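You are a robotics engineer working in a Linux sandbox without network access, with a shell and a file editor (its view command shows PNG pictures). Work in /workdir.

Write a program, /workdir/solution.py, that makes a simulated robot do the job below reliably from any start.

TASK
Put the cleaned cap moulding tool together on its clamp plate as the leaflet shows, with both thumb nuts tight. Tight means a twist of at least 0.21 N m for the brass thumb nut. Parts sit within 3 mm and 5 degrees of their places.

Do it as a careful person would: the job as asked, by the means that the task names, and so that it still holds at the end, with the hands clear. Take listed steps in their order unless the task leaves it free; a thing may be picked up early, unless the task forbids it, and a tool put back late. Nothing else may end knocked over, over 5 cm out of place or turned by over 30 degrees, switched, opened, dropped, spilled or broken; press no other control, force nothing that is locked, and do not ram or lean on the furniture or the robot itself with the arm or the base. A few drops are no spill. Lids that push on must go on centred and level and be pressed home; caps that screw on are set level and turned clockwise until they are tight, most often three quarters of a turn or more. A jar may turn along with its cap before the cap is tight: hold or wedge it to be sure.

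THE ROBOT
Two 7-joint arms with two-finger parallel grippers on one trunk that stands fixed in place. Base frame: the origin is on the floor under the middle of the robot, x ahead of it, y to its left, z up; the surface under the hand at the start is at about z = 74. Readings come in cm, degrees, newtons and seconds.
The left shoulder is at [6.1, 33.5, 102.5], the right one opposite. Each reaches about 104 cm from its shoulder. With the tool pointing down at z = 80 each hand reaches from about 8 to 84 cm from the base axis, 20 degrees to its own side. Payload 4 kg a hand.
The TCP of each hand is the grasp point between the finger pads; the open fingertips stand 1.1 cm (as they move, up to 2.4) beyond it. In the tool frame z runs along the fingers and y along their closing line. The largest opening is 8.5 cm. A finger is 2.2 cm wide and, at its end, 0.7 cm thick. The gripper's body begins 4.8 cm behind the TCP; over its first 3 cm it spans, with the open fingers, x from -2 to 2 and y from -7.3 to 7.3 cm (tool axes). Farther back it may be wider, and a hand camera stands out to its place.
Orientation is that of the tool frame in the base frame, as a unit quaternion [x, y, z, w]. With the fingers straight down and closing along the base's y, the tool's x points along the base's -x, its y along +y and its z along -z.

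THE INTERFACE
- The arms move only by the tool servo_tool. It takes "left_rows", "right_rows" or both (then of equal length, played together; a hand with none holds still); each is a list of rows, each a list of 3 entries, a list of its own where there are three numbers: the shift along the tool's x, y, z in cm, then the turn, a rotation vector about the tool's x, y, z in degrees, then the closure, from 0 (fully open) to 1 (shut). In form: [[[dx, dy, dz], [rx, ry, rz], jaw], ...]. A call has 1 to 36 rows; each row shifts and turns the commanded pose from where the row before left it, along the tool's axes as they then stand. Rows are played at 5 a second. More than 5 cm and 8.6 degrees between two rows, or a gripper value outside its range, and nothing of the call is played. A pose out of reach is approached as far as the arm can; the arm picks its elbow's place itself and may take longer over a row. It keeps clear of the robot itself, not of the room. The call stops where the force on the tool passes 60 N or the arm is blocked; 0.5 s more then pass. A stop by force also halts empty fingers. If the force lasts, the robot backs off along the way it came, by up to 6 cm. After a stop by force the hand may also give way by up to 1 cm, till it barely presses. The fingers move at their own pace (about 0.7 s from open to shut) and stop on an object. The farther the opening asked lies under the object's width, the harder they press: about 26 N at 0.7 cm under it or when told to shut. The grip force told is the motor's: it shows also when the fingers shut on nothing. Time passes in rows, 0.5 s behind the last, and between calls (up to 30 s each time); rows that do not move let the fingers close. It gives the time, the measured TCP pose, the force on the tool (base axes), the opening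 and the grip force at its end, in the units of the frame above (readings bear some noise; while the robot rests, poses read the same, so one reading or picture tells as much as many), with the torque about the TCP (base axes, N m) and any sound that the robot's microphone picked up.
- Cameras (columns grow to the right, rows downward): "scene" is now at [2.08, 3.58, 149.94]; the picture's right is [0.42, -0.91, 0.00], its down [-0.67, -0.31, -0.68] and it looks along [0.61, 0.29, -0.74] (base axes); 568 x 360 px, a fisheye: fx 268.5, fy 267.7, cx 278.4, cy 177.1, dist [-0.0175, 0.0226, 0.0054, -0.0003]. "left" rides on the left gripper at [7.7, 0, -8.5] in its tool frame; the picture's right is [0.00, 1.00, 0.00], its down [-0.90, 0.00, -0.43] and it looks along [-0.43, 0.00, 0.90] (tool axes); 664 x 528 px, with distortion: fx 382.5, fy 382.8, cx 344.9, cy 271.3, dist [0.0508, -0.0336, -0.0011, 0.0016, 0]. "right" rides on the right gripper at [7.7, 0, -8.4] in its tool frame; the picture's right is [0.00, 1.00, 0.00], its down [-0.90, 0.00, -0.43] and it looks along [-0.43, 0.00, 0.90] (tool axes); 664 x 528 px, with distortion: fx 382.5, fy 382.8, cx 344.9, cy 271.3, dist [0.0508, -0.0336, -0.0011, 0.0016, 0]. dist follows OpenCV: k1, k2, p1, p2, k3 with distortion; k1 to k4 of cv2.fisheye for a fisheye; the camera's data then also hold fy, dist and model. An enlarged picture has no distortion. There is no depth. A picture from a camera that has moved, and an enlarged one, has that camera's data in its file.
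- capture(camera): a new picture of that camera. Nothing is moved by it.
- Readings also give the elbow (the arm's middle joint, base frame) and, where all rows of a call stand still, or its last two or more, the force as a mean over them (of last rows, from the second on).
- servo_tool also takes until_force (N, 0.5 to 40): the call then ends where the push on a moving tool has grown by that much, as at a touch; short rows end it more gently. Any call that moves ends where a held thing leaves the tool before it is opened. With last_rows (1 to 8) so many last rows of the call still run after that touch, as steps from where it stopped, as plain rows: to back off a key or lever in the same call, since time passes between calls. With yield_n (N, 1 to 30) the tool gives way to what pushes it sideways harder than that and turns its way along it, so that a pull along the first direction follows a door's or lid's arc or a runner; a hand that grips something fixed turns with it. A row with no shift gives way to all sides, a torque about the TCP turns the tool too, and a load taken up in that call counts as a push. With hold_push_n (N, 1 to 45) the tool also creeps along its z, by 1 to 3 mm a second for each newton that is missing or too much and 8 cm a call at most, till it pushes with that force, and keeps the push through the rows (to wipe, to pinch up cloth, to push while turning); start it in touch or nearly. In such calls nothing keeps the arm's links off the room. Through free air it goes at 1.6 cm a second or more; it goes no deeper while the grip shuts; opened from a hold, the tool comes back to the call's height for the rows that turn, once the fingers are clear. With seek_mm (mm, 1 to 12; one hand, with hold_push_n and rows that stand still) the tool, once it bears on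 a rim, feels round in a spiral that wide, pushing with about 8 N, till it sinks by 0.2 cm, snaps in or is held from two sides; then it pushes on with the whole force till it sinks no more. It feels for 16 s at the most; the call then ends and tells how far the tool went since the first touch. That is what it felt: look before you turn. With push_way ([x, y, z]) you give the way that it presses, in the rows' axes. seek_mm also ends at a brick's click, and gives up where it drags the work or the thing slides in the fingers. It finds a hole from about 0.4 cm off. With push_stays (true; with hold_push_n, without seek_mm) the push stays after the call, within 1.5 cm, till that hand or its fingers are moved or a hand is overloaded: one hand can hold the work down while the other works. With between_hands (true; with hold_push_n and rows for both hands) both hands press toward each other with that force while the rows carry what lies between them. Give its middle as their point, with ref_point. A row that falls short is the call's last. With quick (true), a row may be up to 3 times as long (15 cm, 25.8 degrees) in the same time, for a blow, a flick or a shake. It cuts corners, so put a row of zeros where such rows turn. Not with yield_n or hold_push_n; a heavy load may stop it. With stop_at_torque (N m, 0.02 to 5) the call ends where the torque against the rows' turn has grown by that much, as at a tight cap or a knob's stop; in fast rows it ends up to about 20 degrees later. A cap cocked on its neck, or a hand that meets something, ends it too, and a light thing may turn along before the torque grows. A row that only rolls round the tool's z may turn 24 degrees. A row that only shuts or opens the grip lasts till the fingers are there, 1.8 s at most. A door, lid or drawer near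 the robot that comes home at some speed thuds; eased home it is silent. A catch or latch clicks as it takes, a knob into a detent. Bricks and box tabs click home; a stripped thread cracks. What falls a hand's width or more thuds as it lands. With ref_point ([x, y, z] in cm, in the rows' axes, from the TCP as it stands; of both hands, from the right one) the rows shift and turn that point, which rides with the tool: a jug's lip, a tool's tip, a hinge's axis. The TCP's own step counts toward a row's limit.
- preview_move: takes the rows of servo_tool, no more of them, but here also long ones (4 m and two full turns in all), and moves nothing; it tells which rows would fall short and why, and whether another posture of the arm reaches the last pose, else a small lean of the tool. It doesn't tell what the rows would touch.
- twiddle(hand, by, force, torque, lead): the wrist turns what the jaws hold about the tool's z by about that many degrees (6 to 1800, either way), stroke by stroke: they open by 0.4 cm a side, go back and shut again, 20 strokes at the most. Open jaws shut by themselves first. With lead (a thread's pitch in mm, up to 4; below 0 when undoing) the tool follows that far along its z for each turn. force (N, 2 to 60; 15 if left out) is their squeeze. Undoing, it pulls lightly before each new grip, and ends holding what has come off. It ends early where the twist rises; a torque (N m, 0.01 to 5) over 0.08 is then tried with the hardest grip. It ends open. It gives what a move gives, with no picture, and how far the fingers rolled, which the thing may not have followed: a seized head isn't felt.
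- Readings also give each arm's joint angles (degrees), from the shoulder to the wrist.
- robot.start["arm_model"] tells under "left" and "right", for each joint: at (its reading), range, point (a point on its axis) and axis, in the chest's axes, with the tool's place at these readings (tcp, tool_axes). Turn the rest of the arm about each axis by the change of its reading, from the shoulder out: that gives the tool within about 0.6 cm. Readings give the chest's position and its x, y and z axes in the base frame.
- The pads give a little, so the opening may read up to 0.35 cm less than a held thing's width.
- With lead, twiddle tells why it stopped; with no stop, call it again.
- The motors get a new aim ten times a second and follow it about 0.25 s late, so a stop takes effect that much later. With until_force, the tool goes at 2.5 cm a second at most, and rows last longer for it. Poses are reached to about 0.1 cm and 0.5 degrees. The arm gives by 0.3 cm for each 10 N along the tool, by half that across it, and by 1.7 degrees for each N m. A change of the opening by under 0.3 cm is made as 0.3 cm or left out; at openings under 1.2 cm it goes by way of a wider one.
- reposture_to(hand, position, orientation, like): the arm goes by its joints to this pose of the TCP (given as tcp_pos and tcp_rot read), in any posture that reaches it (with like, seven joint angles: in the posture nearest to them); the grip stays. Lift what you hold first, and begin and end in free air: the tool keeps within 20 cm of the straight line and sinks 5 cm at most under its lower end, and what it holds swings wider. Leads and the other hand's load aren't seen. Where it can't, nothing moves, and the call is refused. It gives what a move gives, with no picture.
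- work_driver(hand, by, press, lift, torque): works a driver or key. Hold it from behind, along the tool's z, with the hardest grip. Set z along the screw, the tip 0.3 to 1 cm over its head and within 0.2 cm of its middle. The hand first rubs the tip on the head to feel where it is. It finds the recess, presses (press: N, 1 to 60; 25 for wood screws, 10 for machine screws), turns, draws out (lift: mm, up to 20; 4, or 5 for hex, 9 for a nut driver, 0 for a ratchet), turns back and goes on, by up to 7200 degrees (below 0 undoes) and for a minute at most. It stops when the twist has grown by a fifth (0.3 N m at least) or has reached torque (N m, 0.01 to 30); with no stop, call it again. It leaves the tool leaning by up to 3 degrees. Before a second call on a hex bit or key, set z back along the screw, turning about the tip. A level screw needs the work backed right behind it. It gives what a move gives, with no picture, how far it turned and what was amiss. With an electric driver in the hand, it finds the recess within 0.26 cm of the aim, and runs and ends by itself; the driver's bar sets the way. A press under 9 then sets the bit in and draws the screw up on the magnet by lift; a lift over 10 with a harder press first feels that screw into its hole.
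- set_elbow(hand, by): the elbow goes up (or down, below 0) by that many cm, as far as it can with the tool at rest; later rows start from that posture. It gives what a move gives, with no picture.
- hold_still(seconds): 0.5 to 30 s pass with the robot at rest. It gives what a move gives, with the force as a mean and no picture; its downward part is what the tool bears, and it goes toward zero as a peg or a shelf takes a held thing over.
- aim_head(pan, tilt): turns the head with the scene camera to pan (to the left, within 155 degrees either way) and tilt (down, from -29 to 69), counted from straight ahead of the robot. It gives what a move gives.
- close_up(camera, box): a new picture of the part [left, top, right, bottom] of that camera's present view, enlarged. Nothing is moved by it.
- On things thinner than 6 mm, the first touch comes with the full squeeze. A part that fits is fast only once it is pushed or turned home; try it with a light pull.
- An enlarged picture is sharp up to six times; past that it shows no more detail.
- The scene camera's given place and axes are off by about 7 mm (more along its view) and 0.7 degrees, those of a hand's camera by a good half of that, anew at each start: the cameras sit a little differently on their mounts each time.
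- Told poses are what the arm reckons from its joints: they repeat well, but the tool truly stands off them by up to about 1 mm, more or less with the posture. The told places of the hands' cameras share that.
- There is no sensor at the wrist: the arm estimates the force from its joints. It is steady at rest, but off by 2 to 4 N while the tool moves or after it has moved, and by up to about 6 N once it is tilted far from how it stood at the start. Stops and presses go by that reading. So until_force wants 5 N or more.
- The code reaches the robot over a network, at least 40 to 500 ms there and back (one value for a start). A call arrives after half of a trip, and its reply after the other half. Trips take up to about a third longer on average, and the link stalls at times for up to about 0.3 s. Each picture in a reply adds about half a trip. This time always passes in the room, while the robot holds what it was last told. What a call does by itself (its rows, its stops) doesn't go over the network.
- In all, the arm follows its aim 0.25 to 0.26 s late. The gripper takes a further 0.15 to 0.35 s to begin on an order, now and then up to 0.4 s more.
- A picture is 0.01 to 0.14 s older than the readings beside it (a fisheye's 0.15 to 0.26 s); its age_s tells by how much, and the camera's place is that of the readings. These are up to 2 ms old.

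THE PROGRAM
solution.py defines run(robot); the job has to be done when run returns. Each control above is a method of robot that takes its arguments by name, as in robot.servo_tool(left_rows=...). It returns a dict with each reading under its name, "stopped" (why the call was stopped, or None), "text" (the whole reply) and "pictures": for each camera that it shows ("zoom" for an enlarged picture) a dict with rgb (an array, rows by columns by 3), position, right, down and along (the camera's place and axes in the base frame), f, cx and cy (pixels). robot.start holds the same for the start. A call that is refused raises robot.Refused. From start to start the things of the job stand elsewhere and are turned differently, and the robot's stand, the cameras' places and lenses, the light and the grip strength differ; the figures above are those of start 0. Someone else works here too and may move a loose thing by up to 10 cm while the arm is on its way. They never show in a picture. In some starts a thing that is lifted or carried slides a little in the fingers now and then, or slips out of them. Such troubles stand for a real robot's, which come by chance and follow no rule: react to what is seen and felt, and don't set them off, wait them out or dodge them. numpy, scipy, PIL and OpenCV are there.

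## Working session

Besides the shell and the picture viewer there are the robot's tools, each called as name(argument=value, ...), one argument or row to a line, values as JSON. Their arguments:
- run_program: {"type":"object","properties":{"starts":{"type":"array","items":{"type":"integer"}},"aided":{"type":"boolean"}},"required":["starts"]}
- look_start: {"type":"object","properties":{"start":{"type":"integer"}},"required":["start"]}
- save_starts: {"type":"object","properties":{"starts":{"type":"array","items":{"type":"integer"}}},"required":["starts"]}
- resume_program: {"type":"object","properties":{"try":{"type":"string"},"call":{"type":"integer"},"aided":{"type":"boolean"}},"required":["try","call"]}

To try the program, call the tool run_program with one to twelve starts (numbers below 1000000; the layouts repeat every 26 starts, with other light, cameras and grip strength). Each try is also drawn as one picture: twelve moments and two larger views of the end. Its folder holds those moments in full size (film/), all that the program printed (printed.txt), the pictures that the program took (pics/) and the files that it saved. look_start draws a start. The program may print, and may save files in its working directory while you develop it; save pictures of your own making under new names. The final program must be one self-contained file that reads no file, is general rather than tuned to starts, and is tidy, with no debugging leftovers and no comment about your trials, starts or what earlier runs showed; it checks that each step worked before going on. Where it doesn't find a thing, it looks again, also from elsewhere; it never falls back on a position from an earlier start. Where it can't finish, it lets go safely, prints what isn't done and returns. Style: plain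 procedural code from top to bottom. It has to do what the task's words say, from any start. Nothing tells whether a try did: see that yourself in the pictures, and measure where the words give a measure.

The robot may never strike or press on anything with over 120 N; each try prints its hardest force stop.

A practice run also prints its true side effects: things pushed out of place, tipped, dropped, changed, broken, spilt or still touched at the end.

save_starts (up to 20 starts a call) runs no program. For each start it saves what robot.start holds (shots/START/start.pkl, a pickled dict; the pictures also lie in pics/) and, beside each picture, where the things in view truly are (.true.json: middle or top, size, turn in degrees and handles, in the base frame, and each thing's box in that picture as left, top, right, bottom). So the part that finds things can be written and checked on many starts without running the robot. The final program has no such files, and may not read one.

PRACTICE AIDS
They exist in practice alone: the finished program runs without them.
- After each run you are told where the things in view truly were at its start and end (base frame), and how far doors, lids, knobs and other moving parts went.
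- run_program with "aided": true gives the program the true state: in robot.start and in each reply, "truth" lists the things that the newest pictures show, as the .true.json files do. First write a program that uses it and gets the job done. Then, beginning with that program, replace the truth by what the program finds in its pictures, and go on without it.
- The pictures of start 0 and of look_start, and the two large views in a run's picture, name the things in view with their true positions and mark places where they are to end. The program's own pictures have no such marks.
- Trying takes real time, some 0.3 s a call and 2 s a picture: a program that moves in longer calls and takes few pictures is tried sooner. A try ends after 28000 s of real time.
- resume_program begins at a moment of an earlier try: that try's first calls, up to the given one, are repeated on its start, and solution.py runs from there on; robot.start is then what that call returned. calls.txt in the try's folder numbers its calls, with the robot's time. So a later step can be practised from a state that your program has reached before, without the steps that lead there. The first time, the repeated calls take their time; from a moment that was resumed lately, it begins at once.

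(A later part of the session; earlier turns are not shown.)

```bash
cd /workdir; cat src/a_model.py
```

```text
"""Assemble the cap moulding tool on its clamp plate, in the leaflet's order.

The hand cameras survey the bench and are calibrated on the plates and on the
fingertips. Each part is then measured where it lies, again in the fingers, and
against its seat, before it is lowered under a force guard and checked.
Lengths are in cm and angles in degrees. A pose is a 4 x 4 matrix; a part's own
frame has its origin in the middle of its underside and z pointing up.
"""
from functools import lru_cache
from itertools import product
from types import SimpleNamespace as Record

import cv2
import numpy as np
from scipy.spatial.transform import Rotation

# ---------------------------------------------------------------- the parts


def solid(tint, size=None, tiers=(), holes=(), bevel=0.0, two_way=False):
    """A block (size) or a turned part (tiers of radius, foot, top), less its holes.

    A hole is x, y, radius, foot, top. A two-way part may be fitted either way up.
    """
    if size:
        half, height = np.array(size[:2]) / 2, size[2]
    else:
        half, height = np.full(2, max(tier[0] for tier in tiers)), tiers[-1][2]
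    return Record(tint=tint, size=size, tiers=tiers, holes=holes, bevel=bevel, two_way=two_way,
                  half=half, height=height,
                  radius=float(np.hypot(np.hypot(*half) if size else half[0], height / 2)))


def pair(x, y, radius, foot, top):
    return [(x, y, radius, foot, top), (-x, -y, radius, foot, top)]


SHAPES = {
    "mat": solid("mat", (74, 31, 1.2)),
    "leaflet": solid("steel", (43, 0.6, 30)),
    "rib": solid("mat", (0.6, 3.6, 0.8)),
    "clamp plate": solid("steel", (24, 7.6, 1.4), bevel=0.1),
    "pillar": solid("steel", tiers=[(0.6, 0, 7.0), (0.39, 7.35, 9.3)], bevel=0.08),
    "guide pin": solid("steel", tiers=[(0.4, 0, 3.8)], bevel=0.18),
    "dowel": solid("steel", tiers=[(0.3, 0, 0.8)], bevel=0.15),
    "pin holder": solid("shade", tiers=[(1.3, 0, 1.2)], holes=[(0, 0, 0.88, 0, 1.2)],
                        two_way=True),
    "bush holder": solid("shade", tiers=[(1.0, 0, 1.2)], holes=[(0, 0, 0.59, 0, 1.2)],
                         two_way=True),
    "riser block": solid("blue", (3, 5.6, 4), two_way=True,
                         holes=[(0, 0, 0.63, 0, 4)] + pair(0, 1.9, 0.33, 0, 4)),
    "ejector plate": solid("black", (14.4, 5, 1),
                           holes=pair(6, 0, 0.43, 0, 1) + pair(3.6, 0, 0.84, 0.5, 1)),
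    "ejector pin": solid("steel", tiers=[(0.8, 0, 0.48), (0.4, 0.48, 6.5)], bevel=0.18),
    "retainer plate": solid("red", (14.4, 5, 0.8), two_way=True,
                            holes=pair(6, 0, 0.425, 0, 0.8) + pair(3.6, 0, 0.445, 0, 0.8)),
    "return spring": solid("green", tiers=[(0.745, 0, 2.05)], holes=[(0, 0, 0.48, 0, 2.05)],
                           two_way=True),
    "core plate": solid("steel", (21, 5.6, 1.6),
                        holes=pair(9, 0, 0.62, 0, 1.6) + pair(3.6, 0, 1.33, 0.9, 1.6)
                        + pair(3.6, 0, 0.44, 0, 0.9)),
    "core insert": solid("steel", tiers=[(1.3, 0, 0.7), (0.9, 0.7, 2.1)], bevel=0.14,
                         holes=[(0, 0, 0.43, 0, 2.1)]),
    "stripper ring": solid("copper", tiers=[(1.35, 0, 0.9)], holes=[(0, 0, 0.935, 0, 0.9)],
                           bevel=0.08, two_way=True),
    "cavity plate": solid("brass", (21, 5.6, 2),
                          holes=pair(9, 0, 0.62, 0, 2) + pair(3.6, 0, 1.43, 0, 2)
                          + [(0, 0, 0.52, 0, 2)]),
    "sprue bush": solid("steel", tiers=[(0.5, 0, 1.8), (0.8, 1.8, 3.3)], bevel=0.135,
                        holes=[(0, 0, 0.21, 0, 3.3)]),
    "cavity insert": solid("black", tiers=[(1.28, 0, 0.1), (1.4, 0.1, 1.08), (1.7, 1.08, 2.04)],
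                           holes=[(0, 0, 1.07, 0, 0.5)], bevel=0.08),
    "locating ring": solid("blue", tiers=[(1.6, 0, 1.05)], holes=[(0, 0, 0.836, 0, 1.05)],
                           bevel=0.06, two_way=True),
    "thumb nut": solid("brass", tiers=[(0.8, 0, 0.48), (1.48, 0.48, 1.52)], bevel=0.08,
                       holes=[(0, 0, 0.43, 0, 1.52)]),
}

# What stands on the clamp plate from the start: name and place in the plate's frame.
POSTS = ([("pillar", (x, 0, 1.4)) for x in (-9, 9)]
         + [("guide pin", (x, 0, 1.4)) for x in (-6, 6)]
         + [("dowel", (x, y, 1.4)) for x in (-9, 9) for y in (-1.9, 1.9)])

# The leaflet: part, its seats along the clamp plate, the height of its underside
# there, and the height at which it first meets what guides it.
STEPS = [
    ("riser block", (-9, 9), 1.4, 10.7),
    ("ejector plate", (0,), 1.4, 5.2),
    ("ejector pin", (-3.6, 3.6), 1.9, 2.4),
    ("retainer plate", (0,), 2.4, 8.4),
    ("return spring", (-6, 6), 3.2, 5.2),
    ("core plate", (0,), 5.4, 10.7),
    ("core insert", (-3.6, 3.6), 6.3, 8.4),
    ("stripper ring", (-3.6, 3.6), 7.0, 8.4),
    ("cavity plate", (0,), 7.0, 10.7),
    ("sprue bush", (0,), 7.2, 9.0),
    ("cavity insert", (-3.6, 3.6), 7.92, 9.0),
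    ("locating ring", (0,), 9.0, 10.5),
    ("thumb nut", (-9, 9), 9.0, 10.7),
]

NUT_PITCH, NUT_TRAVEL = 1.25, 0.76  # mm a turn; cm from the thread's start down to the plate
NUT_TORQUE, NUT_PROOF = 0.4, 0.3  # N m to tighten to and to prove; 0.21 count as tight

# Colours as log(red / green), log(blue / green) and log(green), each less the mat's.
TINTS = {
    "mat": (0, 0, 0), "wood": (0.37, -0.2, 0), "steel": (0.2, 0.12, 0.05),
    "black": (0.21, 0.14, -0.95), "blue": (-0.15, 0.59, -0.4), "red": (1.08, 0.02, -0.6),
    "copper": (0.66, -0.39, -0.6), "brass": (0.4, -0.56, -0.1), "green": (-0.5, -0.37, -0.5),
    "shade": (-0.04, -0.02, -0.8),
}
LABEL = {tint: number for number, tint in enumerate(TINTS)}
UNSEEN = len(TINTS)

# ----------------------------------------------------------------- geometry

UP = np.array([0.0, 0.0, 1.0])


def pose(position=(0, 0, 0), turn=(0, 0, 0)):
    """The pose with this position and this rotation vector."""
    matrix = np.eye(4)
    matrix[:3, :3] = Rotation.from_rotvec(turn, degrees=True).as_matrix()
    matrix[:3, 3] = position
    return matrix


def spin(angle):
    return pose(turn=(0, 0, angle))


def inverse(matrix):
    return np.linalg.inv(matrix)


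def carry(matrix, points):
    return np.asarray(points, float) @ matrix[:3, :3].T + matrix[:3, 3]


def turn_of(matrix):
    return Rotation.from_matrix(matrix[:3, :3]).as_rotvec(degrees=True)


def lean_of(matrix):
    """The angle between a pose's z and the vertical."""
    return float(np.degrees(np.arccos(np.clip(matrix[2, 2], -1, 1))))


def heading_of(matrix):
    """The turn about the vertical that points x the same way as this pose does."""
    return spin(np.degrees(np.arctan2(matrix[1, 0], matrix[0, 0])))


def shifted(matrix, shift):
    return pose(shift) @ matrix


def thing(name, at, shape=None):
    return Record(name=name, at=at, shape=shape or SHAPES[name])


def flip(shape):
    """The change that turns a part over where it stands."""
    return pose(UP * shape.height, (180, 0, 0))


def is_plate(shape):
    return bool(shape.half[0] > 5)


def is_holder(shape):
    return shape.tint == "shade"


def without(items, item):
    return [other for other in items if other is not item]


def middle(item):
    return carry(item.at, (0, 0, item.shape.height / 2))


def moved(items, change):
    return [thing(item.name, change @ item.at, item.shape) for item in items]


def prism(side, z, foot, top):
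    """Signed distance to an upright prism, from the signed distance to its side."""
    end = np.maximum(foot - z, z - top)
    return np.minimum(np.maximum(side, end), 0) + np.hypot(np.maximum(side, 0), np.maximum(end, 0))


def distance(item, points):
    """Signed distance from points to a thing's surface."""
    shape = item.shape
    x, y, z = ((points - item.at[:3, 3]) @ item.at[:3, :3]).astype(np.float32).T
    if shape.size:
        side = prism(np.abs(x) - shape.half[0], y, -shape.half[1], shape.half[1])
        gap = prism(side, z, 0, shape.height)
    else:
        radius = np.hypot(x, y)
        tiers = [prism(radius - r, z, foot, top) for r, foot, top in shape.tiers]
        bevel = (radius - shape.tiers[-1][0] + z - shape.height + shape.bevel) * 0.707
        gap = np.min(tiers[:-1] + [np.maximum(tiers[-1], bevel)], axis=0)
    for hole_x, hole_y, r, foot, top in shape.holes:
        foot, top = (foot if foot > 0 else -9), (top if top < shape.height else top + 9)
        wall = np.hypot(x - hole_x, y - hole_y) - r
        gap = np.maximum(gap, -np.maximum(wall, np.maximum(foot - z - 0.03, z - top - 0.03)))
    return gap


def distances(items, points, limit):
    """For each point, the distance to the nearest of the things, up to the limit."""
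    nearest = np.full(len(points), float(limit))
    low, high = points.min(0, initial=np.inf), points.max(0, initial=-np.inf)
    for item in items:
        centre, reach = middle(item), item.shape.radius + limit
        if np.all(centre + reach > low) and np.all(centre - reach < high):
            near = np.flatnonzero(((points - centre) ** 2).sum(1) < reach ** 2)
            nearest[near] = np.minimum(nearest[near], distance(item, points[near]))
    return nearest


def ring(x, y, z, radius, spacing):
    count = int(np.clip(2 * np.pi * radius / spacing, 12, 64))
    angle = np.arange(count) * 2 * np.pi / count
    cos, sin = np.cos(angle), np.sin(angle)
    return np.c_[x + radius * cos, y + radius * sin, z + 0 * cos], np.c_[-sin, cos, 0 * cos]


def line(start, end, spacing):
    start, way = np.array(start, float), np.subtract(end, start)
    length = np.linalg.norm(way)
    count = int(np.clip(length / spacing, 1, 60))
    along = (np.arange(count)[:, None] + 0.5) / count
    return start + along * way, np.tile(way / length, (count, 1))


def joined(curves):
    return np.vstack([curve[0] for curve in curves]), np.vstack([curve[1] for curve in curves])


def rims(foot, top, bevel, fine):
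    """Inset and height of the edges around a side. From afar a bevel shows as one edge."""
    if bevel and fine:
        return [(0, foot), (0, top - bevel), (bevel, top)]
    return [(0, foot), (bevel / 2, top - bevel / 2)]


def edges(item, eye, spacing, fine=True):
    """Points and tangents along a thing's edges, and along its contour as seen from the eye."""
    shape, curves = item.shape, []
    eye = carry(inverse(item.at), eye)
    if shape.size:
        signs = np.array([(-1, -1), (1, -1), (1, 1), (-1, 1)])
        for inset, z in rims(0, shape.height, shape.bevel, fine):
            corners = signs * (shape.half - inset)
            curves += [line((*a, z), (*b, z), spacing)
                       for a, b in zip(corners, np.roll(corners, 1, 0))]
        curves += [line((*a, 0), (*a, shape.height - shape.bevel), spacing)
                   for a in signs * shape.half]
    for r, foot, top in shape.tiers:
        bevel = shape.bevel if top == shape.height else 0
        curves += [ring(0, 0, z, r - inset, spacing) for inset, z in rims(foot, top, bevel, fine)]
        if np.hypot(*eye[:2]) > r:
            for side in (-1, 1):
                angle = np.arctan2(eye[1], eye[0]) + side * np.arccos(r / np.hypot(*eye[:2]))
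                x, y = r * np.cos(angle), r * np.sin(angle)
                curves.append(line((x, y, foot), (x, y, top - bevel), spacing))
    for x, y, r, foot, top in shape.holes:
        curves += [ring(x, y, z, r, spacing) for z in (foot, top)]
    points, tangents = joined(curves)
    return carry(item.at, points), tangents @ item.at[:3, :3].T


def hull(item):
    """Points spread over the outside of a thing."""
    points = edges(item, carry(item.at, (0, 0, 50)), 0.5, fine=False)[0]
    axis = carry(item.at, np.linspace(0, item.shape.height, 7)[:, None] * UP)
    return np.vstack([points, axis])


def resting(item, level):
    """The thing's pose, raised or lowered so that its lowest point is at that level."""
    return shifted(item.at, UP * (level - hull(item)[:, 2].min()))


# ----------------------------------------------------------------- the hand

CAMERA = np.array([7.7, 0, -8.5])
PAD_HALF, PAD_THICK, PAD_CORNER = 1.1, 0.65, 0.5


def tip_depth(gap):
    """How far the fingertips stand beyond the TCP at this opening."""
    return np.sqrt(5.71 ** 2 - (gap / 2 - 0.49) ** 2) - 3.18


def hand_blocks(gap):
    """The hand as blocks in the tool frame, fingers first; each is x, y and z from and to."""
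    tip, pad = tip_depth(gap), gap / 2
    finger = [(-PAD_HALF, PAD_HALF, pad, pad + 0.7, tip - 3.75, tip),
              (-0.8, 0.8, pad + 0.7, pad + 1.45, tip - 3.75, tip - 0.55),
              (-1.4, 1.4, pad + 0.3, pad + 3.1, tip - 5.2, tip - 3.7),
              (-1.75, 1.75, min(pad, 1.5), pad + 3.3, tip - 6.6, tip - 4.5),
              (-1.75, 1.75, 1.5, max(pad + 3.3, 6.3), -8.6, tip - 6.2)]
    mirrored = [(x0, x1, -y1, -y0, z0, z1) for x0, x1, y0, y1, z0, z1 in finger]
    rest = [(-1.9, 1.9, -3.7, 3.7, -9, -4.8), (-3.7, 3.7, -3.7, 3.7, -15, -8.9),
            (3.7, 9.9, -1.4, 1.4, -11, -7.7), (-5.5, -3.7, -1.8, 1.8, -11.8, -7.9),
            (0, 8, -4.5, 4.5, -15, -12.4), (-4.7, 4.7, -4.7, 4.7, -30, -15)]
    return [block for both in zip(finger, mirrored) for block in both] + rest


@lru_cache(maxsize=32)
def hand_points(gap, blocks=None):
    """Points spread over the hand, or over its first blocks, closest on fingers and palm."""
    points = []
    for number, block in enumerate(hand_blocks(gap)[:blocks]):
        spacing = 0.45 if number in (0, 1, 2, 3, 10) else 0.8 if number < 10 else 1.4
        spans = list(zip(block[::2], block[1::2]))
        axes = [np.linspace(a, b, int(np.ceil((b - a) / spacing)) + 1) for a, b in spans]
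        nodes = np.stack(np.meshgrid(*axes), -1).reshape(-1, 3)
        points.append(nodes[((nodes == block[::2]) | (nodes == block[1::2])).any(1)])
    return np.vstack(points)


def finger_things(tool, gap):
    """The fingers as things, for what they hide from the hand's camera."""
    return [thing("finger", tool @ pose(((x0 + x1) / 2, (y0 + y1) / 2, z0)),
                  solid("black", (x1 - x0 + 0.06, y1 - y0 + 0.06, z1 - z0 + 0.03)))
            for x0, x1, y0, y1, z0, z1 in hand_blocks(gap)[:8]]


def fingertip_edges(gap):
    """The contour of both fingertips in the tool frame, as the hand's camera sees it."""
    tip, curves = tip_depth(gap), []
    flat, bend = PAD_HALF - PAD_CORNER, tip - PAD_CORNER
    arc = np.radians(np.linspace(10, 80, 7))
    crest_x, crest_z = flat + 0.68 * PAD_CORNER, bend + 0.73 * PAD_CORNER
    for side in (-1, 1):
        inner, outer = side * gap / 2, side * (gap / 2 + PAD_THICK)
        curves += [line((-PAD_HALF, inner, bend), (-PAD_HALF, inner, tip - 3), 0.2),
                   line((flat, inner, tip), (-flat, inner, tip), 0.15),
                   line((crest_x, inner, crest_z), (crest_x, outer, crest_z), 0.07),
                   (np.c_[-flat - PAD_CORNER * np.cos(arc), inner + 0 * arc,
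                          bend + PAD_CORNER * np.sin(arc)],
                    np.c_[np.sin(arc), 0 * arc, np.cos(arc)])]
    return joined(curves)
```

```bash
cd /workdir; cat src/d_motion.py src/e_plan.py
```

```text
# ------------------------------------------------------------------- moving

DOWN = pose(turn=(0, 180, 0))
SHOULDER, UPPER_ARM, FOREARM, WRIST = np.array([6.07, 33.5, 0]), 42.08, 31.43, 30.95
FULL_GAP = 8.5
HEADROOM = 1.4  # kept between what travels and what stands on the bench


class Trouble(Exception):
    """A step did not go as planned."""


def hand_pose(position, angles):
    """The tool's pose for a yaw, tilt and roll. A positive tilt raises the camera's side."""
    turn = Rotation.from_euler("ZYX", angles, degrees=True)
    return pose(position, turn.as_rotvec(degrees=True)) @ DOWN


def coordinates(hand, tool):
    """Position, yaw, tilt and roll of the tool, the yaw counted within the wrist's range."""
    yaw, tilt, roll = Rotation.from_matrix((tool @ DOWN)[:3, :3]).as_euler("ZYX", degrees=True)
    x, y, _ = carry(tool, -WRIST * UP) - hand.shoulder
    heading = np.degrees(np.arctan2(y, x))
    return np.r_[tool[:3, 3], heading + hand.side * (hand.side * (yaw - heading) % 360), tilt, roll]


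def strain(hand, tools):
    """How near the arm comes to its limits at each of the tool's poses: 0 at ease, 1 at a limit."""
    tools = np.reshape(tools, (-1, 4, 4))
    arm = tools[:, :3, 3] - WRIST * tools[:, :3, 2] - hand.shoulder
    reach = np.linalg.norm(arm, axis=1)
    way = arm / reach[:, None]
    along = (UPPER_ARM ** 2 - FOREARM ** 2 + reach ** 2) / (2 * reach)
    along = np.clip(along, 0, UPPER_ARM)[:, None]
    up = (UP - way * way[:, 2:]) / np.hypot(way[:, :1], way[:, 1:2])
    elbow = along * way + np.sqrt(UPPER_ARM ** 2 - along ** 2) * up
    x, y, z = np.einsum("ni,nij->jn", arm - elbow, tools[:, :3, :3])
    bend, roll = np.degrees([np.arctan2(np.hypot(x, y), z), np.abs(np.arctan2(y, x))])
    return np.max([0 * reach, (reach - 67) / 6, (42 - reach) / 10, (roll - 115) / 45,
                   (bend - 95) / 18, (45 - bend) / 27], axis=0)


def read(job, reply):
    """Take over the readings of a reply, and give the reason if its call was stopped."""
    for hand in job.hands:
        turn = Rotation.from_quat(reply[hand.name + "_tcp_rot"]).as_rotvec(degrees=True)
        hand.tool = pose(reply[hand.name + "_tcp_pos"], turn)
        hand.gap = reply[hand.name + "_finger_gap"]
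        hand.twist = reply[hand.name + "_moment"][2]
        hand.roll = reply[hand.name + "_joint angles"][6]
        if hand.held:
            hand.held.at = hand.tool @ hand.hold
    return reply["stopped"]


def play(job, hand, poses, **options):
    """Take the tool through these poses; gives the reason if it was stopped on the way.

    Rows count from the commanded pose, so that is tracked as the hand's aim.
    """
    for first in range(0, len(poses), 36):
        stretch = poses[first:first + 36]
        steps = [inverse(a) @ b for a, b in zip([hand.aim] + stretch, stretch)]
        options[hand.name + "_rows"] = [[step[:3, 3].tolist(), turn_of(step).tolist(), hand.jaw]
                                        for step in steps]
        stopped = read(job, job.robot.servo_tool(**options))
        drift = inverse(stretch[-1]) @ hand.tool
        if stopped or np.linalg.norm(drift[:3, 3]) > 0.2 or np.linalg.norm(turn_of(drift)) > 0.7:
            hand.aim = hand.tool
        else:
            gain = 0.3 * (len(stretch) > 2)
            hand.aim = stretch[-1] @ pose(gain * drift[:3, 3], gain * turn_of(drift))
        if hand.held and (hand.gap < hand.width - 0.6 or "left the tool" in (stopped or "")):
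            lost, hand.held = hand.held, None
            job.last_seen[lost.name] = middle(lost)
            raise Trouble(f"the {lost.name} slipped out of the fingers")
        if stopped:
            return stopped
    return None


def between(start, end, step):
    """Coordinates from just after the start to the end, no farther apart than one row may go."""
    way = end - start
    count = int(max(np.linalg.norm(way[:3]) / step, np.abs(way[3:]).sum() / 8) + 1)
    return [start + way * number / count for number in range(1, count + 1)]


def poses_of(path):
    return [hand_pose(point[:3], point[3:]) for point in path]


def glide(job, hand, goal, step, **options):
    """Move the tool straight to the goal, so many cm a row."""
    path = between(coordinates(hand, hand.aim), coordinates(hand, goal), step)
    return play(job, hand, poses_of(path), **options)


def set_gap(job, hand, gap):
    hand.jaw = float(np.clip(1 - gap / FULL_GAP, 0, 1))
    play(job, hand, [hand.aim])


def standing(job):
    """Everything that the hands must keep clear of."""
    table = thing("table", pose((60, 0, job.table - 4)), solid("wood", (120, 240, 4)))
    return [table, job.mat or table] + job.assembly + job.loose + job.around


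def body(item):
    """Points spread over a thing, also across its faces."""
    inner = grid((*item.shape.half, 0), 0.8)
    faces = carry(item.at, np.vstack([inner + UP * 0.05, inner + UP * (item.shape.height - 0.05)]))
    return np.vstack([hull(item), faces[distance(item, faces) < 0]])


def headroom(points, things):
    """How far the points must be raised to pass over the things."""
    lift = 0.0
    while (short := HEADROOM - distances(things, points + UP * lift, HEADROOM).min()) > 0.05:
        lift += max(short, 0.5)
    return lift


def route(job, hand, corners, extra):
    """A path over the bench by way of these corners, clear of all that is known to stand there.

    Away from its ends it also passes over low things that are not known, and by so much extra.
    """
    points, things = hand_points(hand.gap)[::2], standing(job)
    if hand.held:
        points = np.vstack([points, body(thing(hand.held.name, hand.hold))])
    track = [corners[0]]
    for corner in corners[1:]:
        track += between(track[-1], corner, 3.0 if hand.held else 4.0)
    track, needed = np.array(track), []
    for point, tool in zip(track, poses_of(track)):
        there = carry(tool, points)
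        lift = headroom(there, things)
        if min(np.linalg.norm(point[:2] - end[:2]) for end in track[[0, -1]]) > 2.5:
            lift = max(lift, job.table + (4.2 if hand.held else 8.5) - there[:, 2].min()) + extra
        needed.append(point[2] + lift)
    ridge = np.minimum(np.maximum.accumulate(needed), np.maximum.accumulate(needed[::-1])[::-1])
    track[:, 2] = np.maximum(ridge, np.maximum(np.r_[ridge[1:], 0], np.r_[0, ridge[:-1]]))
    path = between(corners[0], track[0], 1.0)
    for point in track[1:]:
        path += between(path[-1], point, 4.8)
    return poses_of(path + between(path[-1], np.r_[track[-1, :2], needed[-1], track[-1, 3:]], 1.5))


def hover(job, hand, goal):
    """Bring the tool to the goal, or to as little above it as keeps everything clear."""
    for extra in (0, 4, 8):
        start, end = coordinates(hand, hand.aim), coordinates(hand, goal)
        nearer = (start + end) / 2
        nearer[:2] = (2 * nearer[:2] + (40, 25 * hand.side)) / 3
        path = route(job, hand, [start, end], extra)
        if strain(hand, path).max() > 1.1:
            path = min(path, route(job, hand, [start, nearer, end], extra),
                       key=lambda path: np.maximum(strain(hand, path) - 1, 0).sum())
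        stopped = play(job, hand, path)
        if not stopped:
            return
    raise Trouble(f"the {hand.name} arm was stopped: {stopped}")


def take_turn(job, hand):
    """Park the other hand at its own side of the bench, so that this one can work."""
    for other in job.hands:
        if other is not hand and not other.parked:
            park(job, other)
    hand.parked = False


def park(job, hand):
    hover(job, hand, hand_pose((45, 45 * hand.side, job.table + 26), (90 * hand.side, 0, 0)))
    hand.parked = True


def look(job, hand, points=None):
    """A view from the hand's camera, enlarged around these points if they fill little of it."""
    size, box = np.array(hand.lens["rgb"].shape[1::-1]), None
    if points is not None:
        local = carry(inverse(hand.tool @ hand.eye @ hand.mount), points)
        pixels = (hand.lens["cx"], hand.lens["cy"]) + hand.lens["f"] * local[:, :2] / local[:, 2:]
        half = size / 2 * max(np.max((np.ptp(pixels, axis=0) + 40) / size), 1 / 5)
        centre = np.clip((pixels.min(0) + pixels.max(0)) / 2, half + 1, size - half - 1)
        if half[0] < 0.36 * size[0]:
            box = np.r_[centre - half, centre + half].astype(int).tolist()
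    if box:
        picture = job.robot.close_up(camera=hand.name, box=box)["pictures"]["zoom"]
    else:
        picture = job.robot.capture(camera=hand.name)["pictures"][hand.name]
    return make_view(picture, hand, hand.tool, hand.gap)


# ----------------------------------------------------------- choosing a grip

SPARE = 1.0  # the fingers come and go this much wider than the part
OVERREACH = 0.5  # where there is room, they go this far past a narrow band for a safer hold
TILTS = (-41, 56)  # of the tool about the closing line, within which the hand clears the bench


def contact_length(tool, width, foot, top):
    """The length of a part's axis, between those heights, that lies between the pads."""
    x, _, z = carry(inverse(tool), np.linspace(foot, top, 60)[:, None] * UP).T
    beyond = np.maximum([np.abs(x) - PAD_HALF + PAD_CORNER, z - tip_depth(width) + PAD_CORNER], 0)
    return (top - foot) * np.mean(np.hypot(*beyond) < PAD_CORNER)


@lru_cache
def grips(name):
    """Ways to hold a part: the tool's pose in its frame, the width, the tilt to its axis, a cost.

    The pads' corners go so deep along a band of the part, and so far past its axis.
    As a last resort, a turned part that lies on its side is taken by its end faces.
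    """
    shape, found = SHAPES[name], []
    bands = [(0, 2 * r, foot, top) for r, foot, top in shape.tiers if top - foot > 0.6]
    bands = bands or [(90 * side, shape.size[1 - side], 0, shape.height) for side in (0, 1)]
    tilts = range(-90, 91, 10) if shape.two_way else range(-170, 181, 10)
    for (quarter, width, foot, top), tilt in product(bands, tilts):
        if width + SPARE > FULL_GAP:
            continue
        turned, slant = hand_pose((0, 0, 0), (0, tilt, 0)), min(abs(tilt), 180 - abs(tilt))
        across, along = np.sign(round(turned[0, 2], 3)), (-1 if abs(tilt) <= 90 else 1)
        corners = carry(turned, [(x, 0, tip_depth(width)) for x in (-PAD_HALF, PAD_HALF)])
        start = top if along < 0 else foot
        full = min(top - foot - 0.03, 2 + slant / 40)
        depths = [full - less for less in (0, 0.2, 0.5, 0.9)]
        depths += [full + OVERREACH * times for times in range(1, 2 + slant // 25) if full < 1.2]
        for depth, past in product(depths, (1.5, 0.8, 0.45) if slant > 20 else (1.5,)):
            x = across * (past - max(across * corners[:, 0]))
            z = start + along * (depth - max(along * corners[:, 2]))
            tool = spin(quarter) @ pose((x, 0, z)) @ turned
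            contact = contact_length(tool, width, *sorted((start, start + along * depth)))
            room = distance(thing(name, inverse(tool)), hand_points(width + 0.1)).min()
            if min(contact, contact_length(tool, width, foot, top)) > 0.5 and room > 0:
                found.append(Record(at=tool, width=width, tilt=tilt, slant=slant, contact=contact))
    best = min(1.5, max(grip.contact for grip in found if not grip.tilt))
    for grip in found:
        grip.cost = (grip.slant / 25) ** 2 + 4 * max(0, 1 - grip.contact / best)
    for past in (1.2, 0.8, 0.45) if shape.tiers else ():
        tool = pose(UP * shape.height / 2, (90, 0, 0)) @ pose(UP * (past - tip_depth(shape.height)))
        found.append(Record(at=tool, width=shape.height, tilt=90, contact=past, cost=14 - past))
    return found


def spins(shape, step=15):
    """The turns about its own axis that leave a part looking the same."""
    return [spin(angle) for angle in range(0, 360, 180 if shape.size else step)]


def best_place(hand, grip, places, rise, things, limit):
    """Among these poses of a part, the one where the hand has most ease and room, with its cost.

    The hand must also reach so much higher, and shuns poses in which it has failed before.
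    Gives no pose if all cost more than the limit.
    """
    tools, best = np.array([place for place, _ in places]) @ grip.at, None
    tilt, roll = np.degrees(np.arcsin(np.clip(tools[:, 2, :2].T, -1, 1)))
    worst = np.maximum(strain(hand, tools), strain(hand, shifted(tools, UP * rise)))
    away = np.arccos(np.clip(-hand.side * tools[:, 1, 0], -1, 1))
    costs = np.array([cost for _, cost in places]) + 2 * worst ** 2 + abs(roll) / 4 + away / 7
    for failed in hand.failed:
        costs += 3 * (np.abs(tools - failed) < (0.25, 0.25, 0.25, 1.2)).all(axis=(1, 2))
    downward = (tools[:, 2, 2] < 0) & (tilt > TILTS[0]) & (tilt < TILTS[1]) & (abs(roll) < 35)
    points = np.vstack([hand_points(grip.width + SPARE), hand_points(grip.width, 4)])
    for number in sorted(np.flatnonzero(downward & (worst < 1)), key=costs.__getitem__):
        if costs[number] >= limit:
            break
        there = carry(tools[number], points)
        if distances(things, there + UP * 0.1, 0.1).min() > 0.03:
            beside = distances(things, there + UP * 0.7, 0.8).min()
            cost = costs[number] + 5 * (0.8 - beside) ** 2
            if beside > 0.15 and cost < limit:
                best, limit = places[number][0], cost
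    return best, limit


def ways_to_take(job, item):
    """How a part can be taken where it lies: hand, grip and the part's turn, the cheapest first."""
    things, turns, ways = without(standing(job), item), spins(item.shape), []
    turns += [flip(item.shape) @ turn for turn in turns if item.shape.two_way]
    places = [(item.at @ turn, 0) for turn in turns]
    for hand, grip in product(job.hands, grips(item.name)):
        source, cost = best_place(hand, grip, places, 5, things, 14)
        if source is not None:
            ways.append(Record(hand=hand, grip=grip, source=inverse(item.at) @ source,
                               cost=cost + grip.cost + 0.2 * hand.parked))
    return sorted(ways, key=lambda way: way.cost)


def plan(job, item, ways, goals, rise, limit):
    """The cheapest of these ways to take the part to one of the goals (pose, cost), or None."""
    best, things = None, without(standing(job), item)
    for way in ways:
        if way.cost < limit:
            goal, cost = best_place(way.hand, way.grip, goals, rise, things, limit - way.cost)
            if goal is not None:
                limit = way.cost + cost
                best = Record(hand=way.hand, grip=way.grip, source=way.source, goal=goal,
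                              cost=limit, seats=False)
    return best


def plan_seating(job, item, ways, seat, entry):
    """A way to take a part straight to its seat, or None. A nut needs the hand along its axis."""
    heights, guide = [(0, 0)], entry - seat[2, 3]
    if item.name == "thumb nut":
        heights, ways = [(NUT_TRAVEL, 0)], [way for way in ways if not way.grip.tilt]
    elif guide > 1:
        heights.append((OVERREACH, 0.5))
    goals = [(job.assembly[0].at @ shifted(seat, UP * height) @ turn, cost)
             for height, cost in heights for turn in spins(item.shape)]
    return plan(job, item, ways, goals, guide + 2, 10)


def free_spots(job, item):
    """Level places with room for the part and the fingers, those handiest for both hands first."""
    things, spots = without(standing(job)[2:], item), []
    frame = job.assembly[0].at
    outline = body(thing(item.name, np.eye(4)))
    for shift in grid((24, 24, 0), 2.0):
        place = shifted(frame, shift)
        edge = distance(job.mat, np.array([[*place[:2, 3], job.table + 0.6]]))[0]
        corners = np.abs(carry(inverse(job.mat.at) @ place, outline))[:, :2] - job.mat.shape.half
        inside = cv2.pointPolygonTest(job.bench, place[:2, 3].tolist(), True)
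        if corners.max() < -2.5 or (corners.max(1).min() > 3.5 and inside > 7):
            place[2, 3] = job.table + job.mat.shape.height * (edge < 0)
            room = distances(things, carry(place, outline), 5).min()
            if room > 2.5:
                spots.append((np.hypot(place[0, 3] - 48, place[1, 3] / 2) - 3 * room, place))
    return [place for _, place in sorted(spots, key=lambda both: both[0])]


def rests(item, spot, leans):
    """Poses in which a part may be let go at that spot, each with a cost."""
    goals, axes = [], [(0, 1, 0)] + [(1, 0, 0)] * bool(item.shape.size)
    for lean, axis in product(sorted({*leans, *np.negative(leans)}), np.array(axes)):
        tipped = thing(item.name, pose(turn=lean * axis) @ pose(-UP * item.shape.height / 2))
        at = resting(tipped, 0)
        goals += [(spot @ spin(angle) @ at, (lean % 90 and abs(lean)) / 12)
                  for angle in range(0, 360, 180 if is_plate(item.shape) else 45)]
    return goals


def safe_leans(shape):
    """The leans from which a part falls back on its foot."""
    tipping = np.degrees(np.arctan2(shape.tiers[0][0] if shape.tiers else 0, shape.height / 2))
    return [lean for lean in (0, 10, 20) if lean <= 0.4 * tipping]


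def plan_relay(job, item, ways):
    """A way to set a part down in a handier place or the right way up, or None.

    A part that cannot be stood up at once is first laid on its side, pointing to left or right.
    """
    lean = lean_of(item.at)
    spots = [spot for spot in free_spots(job, item)
             if lean > 10 or np.linalg.norm(spot[:2, 3] - item.at[:2, 3]) > 5][:60:10]
    choices = [rests(item, spot, safe_leans(item.shape)) for spot in spots if lean < 120]
    choices += [[goal for goal in rests(item, spot, [90]) if abs(goal[0][1, 2]) > 0.95]
                for spot in spots if lean > 45]
    for goals in choices:
        move = plan(job, item, ways, goals, 4, 45)
        if move:
            return move
    return None


def plan_move(job, item, seat, entry):
    """A way to take a part to its seat, or else to a handier place, or None."""
    ways = ways_to_take(job, item)
    move = plan_seating(job, item, ways, seat, entry)
    if move:
        move.seats = True
    return move or plan_relay(job, item, ways)


def lanes(job, item):
    """Shifts by which a part can slide over the bench, the short ones into the open first.

    Small loose parts that would be brushed on the way only count against a shift.
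    """
    outline, things = body(item) + UP * 0.2, without(standing(job), item)
    firm = [other for other in things if other.shape.size] + job.assembly + job.around
    now, found = min(0, distances(things, outline, 0.1).min()) - 0.05, []
    for length, angle in product((3, 6, 10, 14), range(0, 360, 30)):
        shift = carry(heading_of(item.at) @ spin(angle), (length, 0, 0))
        lane = np.vstack([outline + part * shift for part in np.linspace(0, 1, 3 * length)])
        end = middle(item) + shift
        if (cv2.pointPolygonTest(job.bench, end[:2].tolist(), True) > 6
                and distances(firm, lane, 0.1).min() > now):
            brushes = distances(things, lane, 0.1).min() < now
            room = distances(things[2:], end[None], 7)[0]
            found.append((length / 5 + 2 * brushes - room + end[0] / 10, shift))
    return [shift for _, shift in sorted(found, key=lambda both: both[0])]


def place_behind(job, item, shift):
    """The hand and its pose from which the shut fingers can push a part by that shift, or None."""
    length, outline = np.linalg.norm(shift), hull(item)
    point = middle(item) + shift / length * (((outline - middle(item)) @ shift).min() / length - 2)
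    things = [item] + [other for part in np.linspace(0, 1 + 1 / length, int(length / 1.5) + 1)
                       for other in moved(without(standing(job), item), pose(-part * shift))]
    best, limit, heading = None, 14, np.degrees(np.arctan2(shift[1], shift[0]))
    for hand, tilt in product(job.hands, (0, -20, 20, 40)):
        grip = Record(at=hand_pose((0, 0, 0), (0, tilt, 0)) @ pose(-UP * tip_depth(0)), width=0)
        places = [(pose((*point[:2], outline[:, 2].min() + lift), (0, 0, heading + angle)),
                   abs(tilt) / 10 + lift)
                  for angle in range(0, 360, 90) for lift in np.arange(0.2, 1.3, 0.25)
                  if outline[:, 2].min() + lift < middle(item)[2] + 0.2]
        place, limit = best_place(hand, grip, places, 5, things, limit)
        if place is not None:
            best = Record(hand=hand, start=place @ grip.at, shift=shift)
    return best


def plan_push(job, item, seat, entry):
    """A way to push a part into the open, if possible to where it can be gripped, or None."""
    start, pushes = item.at, []
    for shift in lanes(job, item):
        push = len(pushes) < 10 and place_behind(job, item, shift)
        if push:
            item.at = shifted(start, shift)
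            move, item.at = plan_move(job, item, seat, entry), start
            if move:
                return push
            pushes.append(push)
    return pushes[0] if pushes else None


def plan_rest(job, hand):
    """A pose in which the held part can be set down, as it now sits in the fingers, or None."""
    item, grip = hand.held, Record(at=inverse(hand.hold), width=hand.width)
    spots = free_spots(job, item)[:90:3]
    for leans in (safe_leans(item.shape), [30, 60, 90, 120, 150, 180]):
        for spot in spots:
            goal, _ = best_place(hand, grip, rests(item, spot, leans), 4, standing(job), 99)
            if goal is not None:
                return goal
    return None
```

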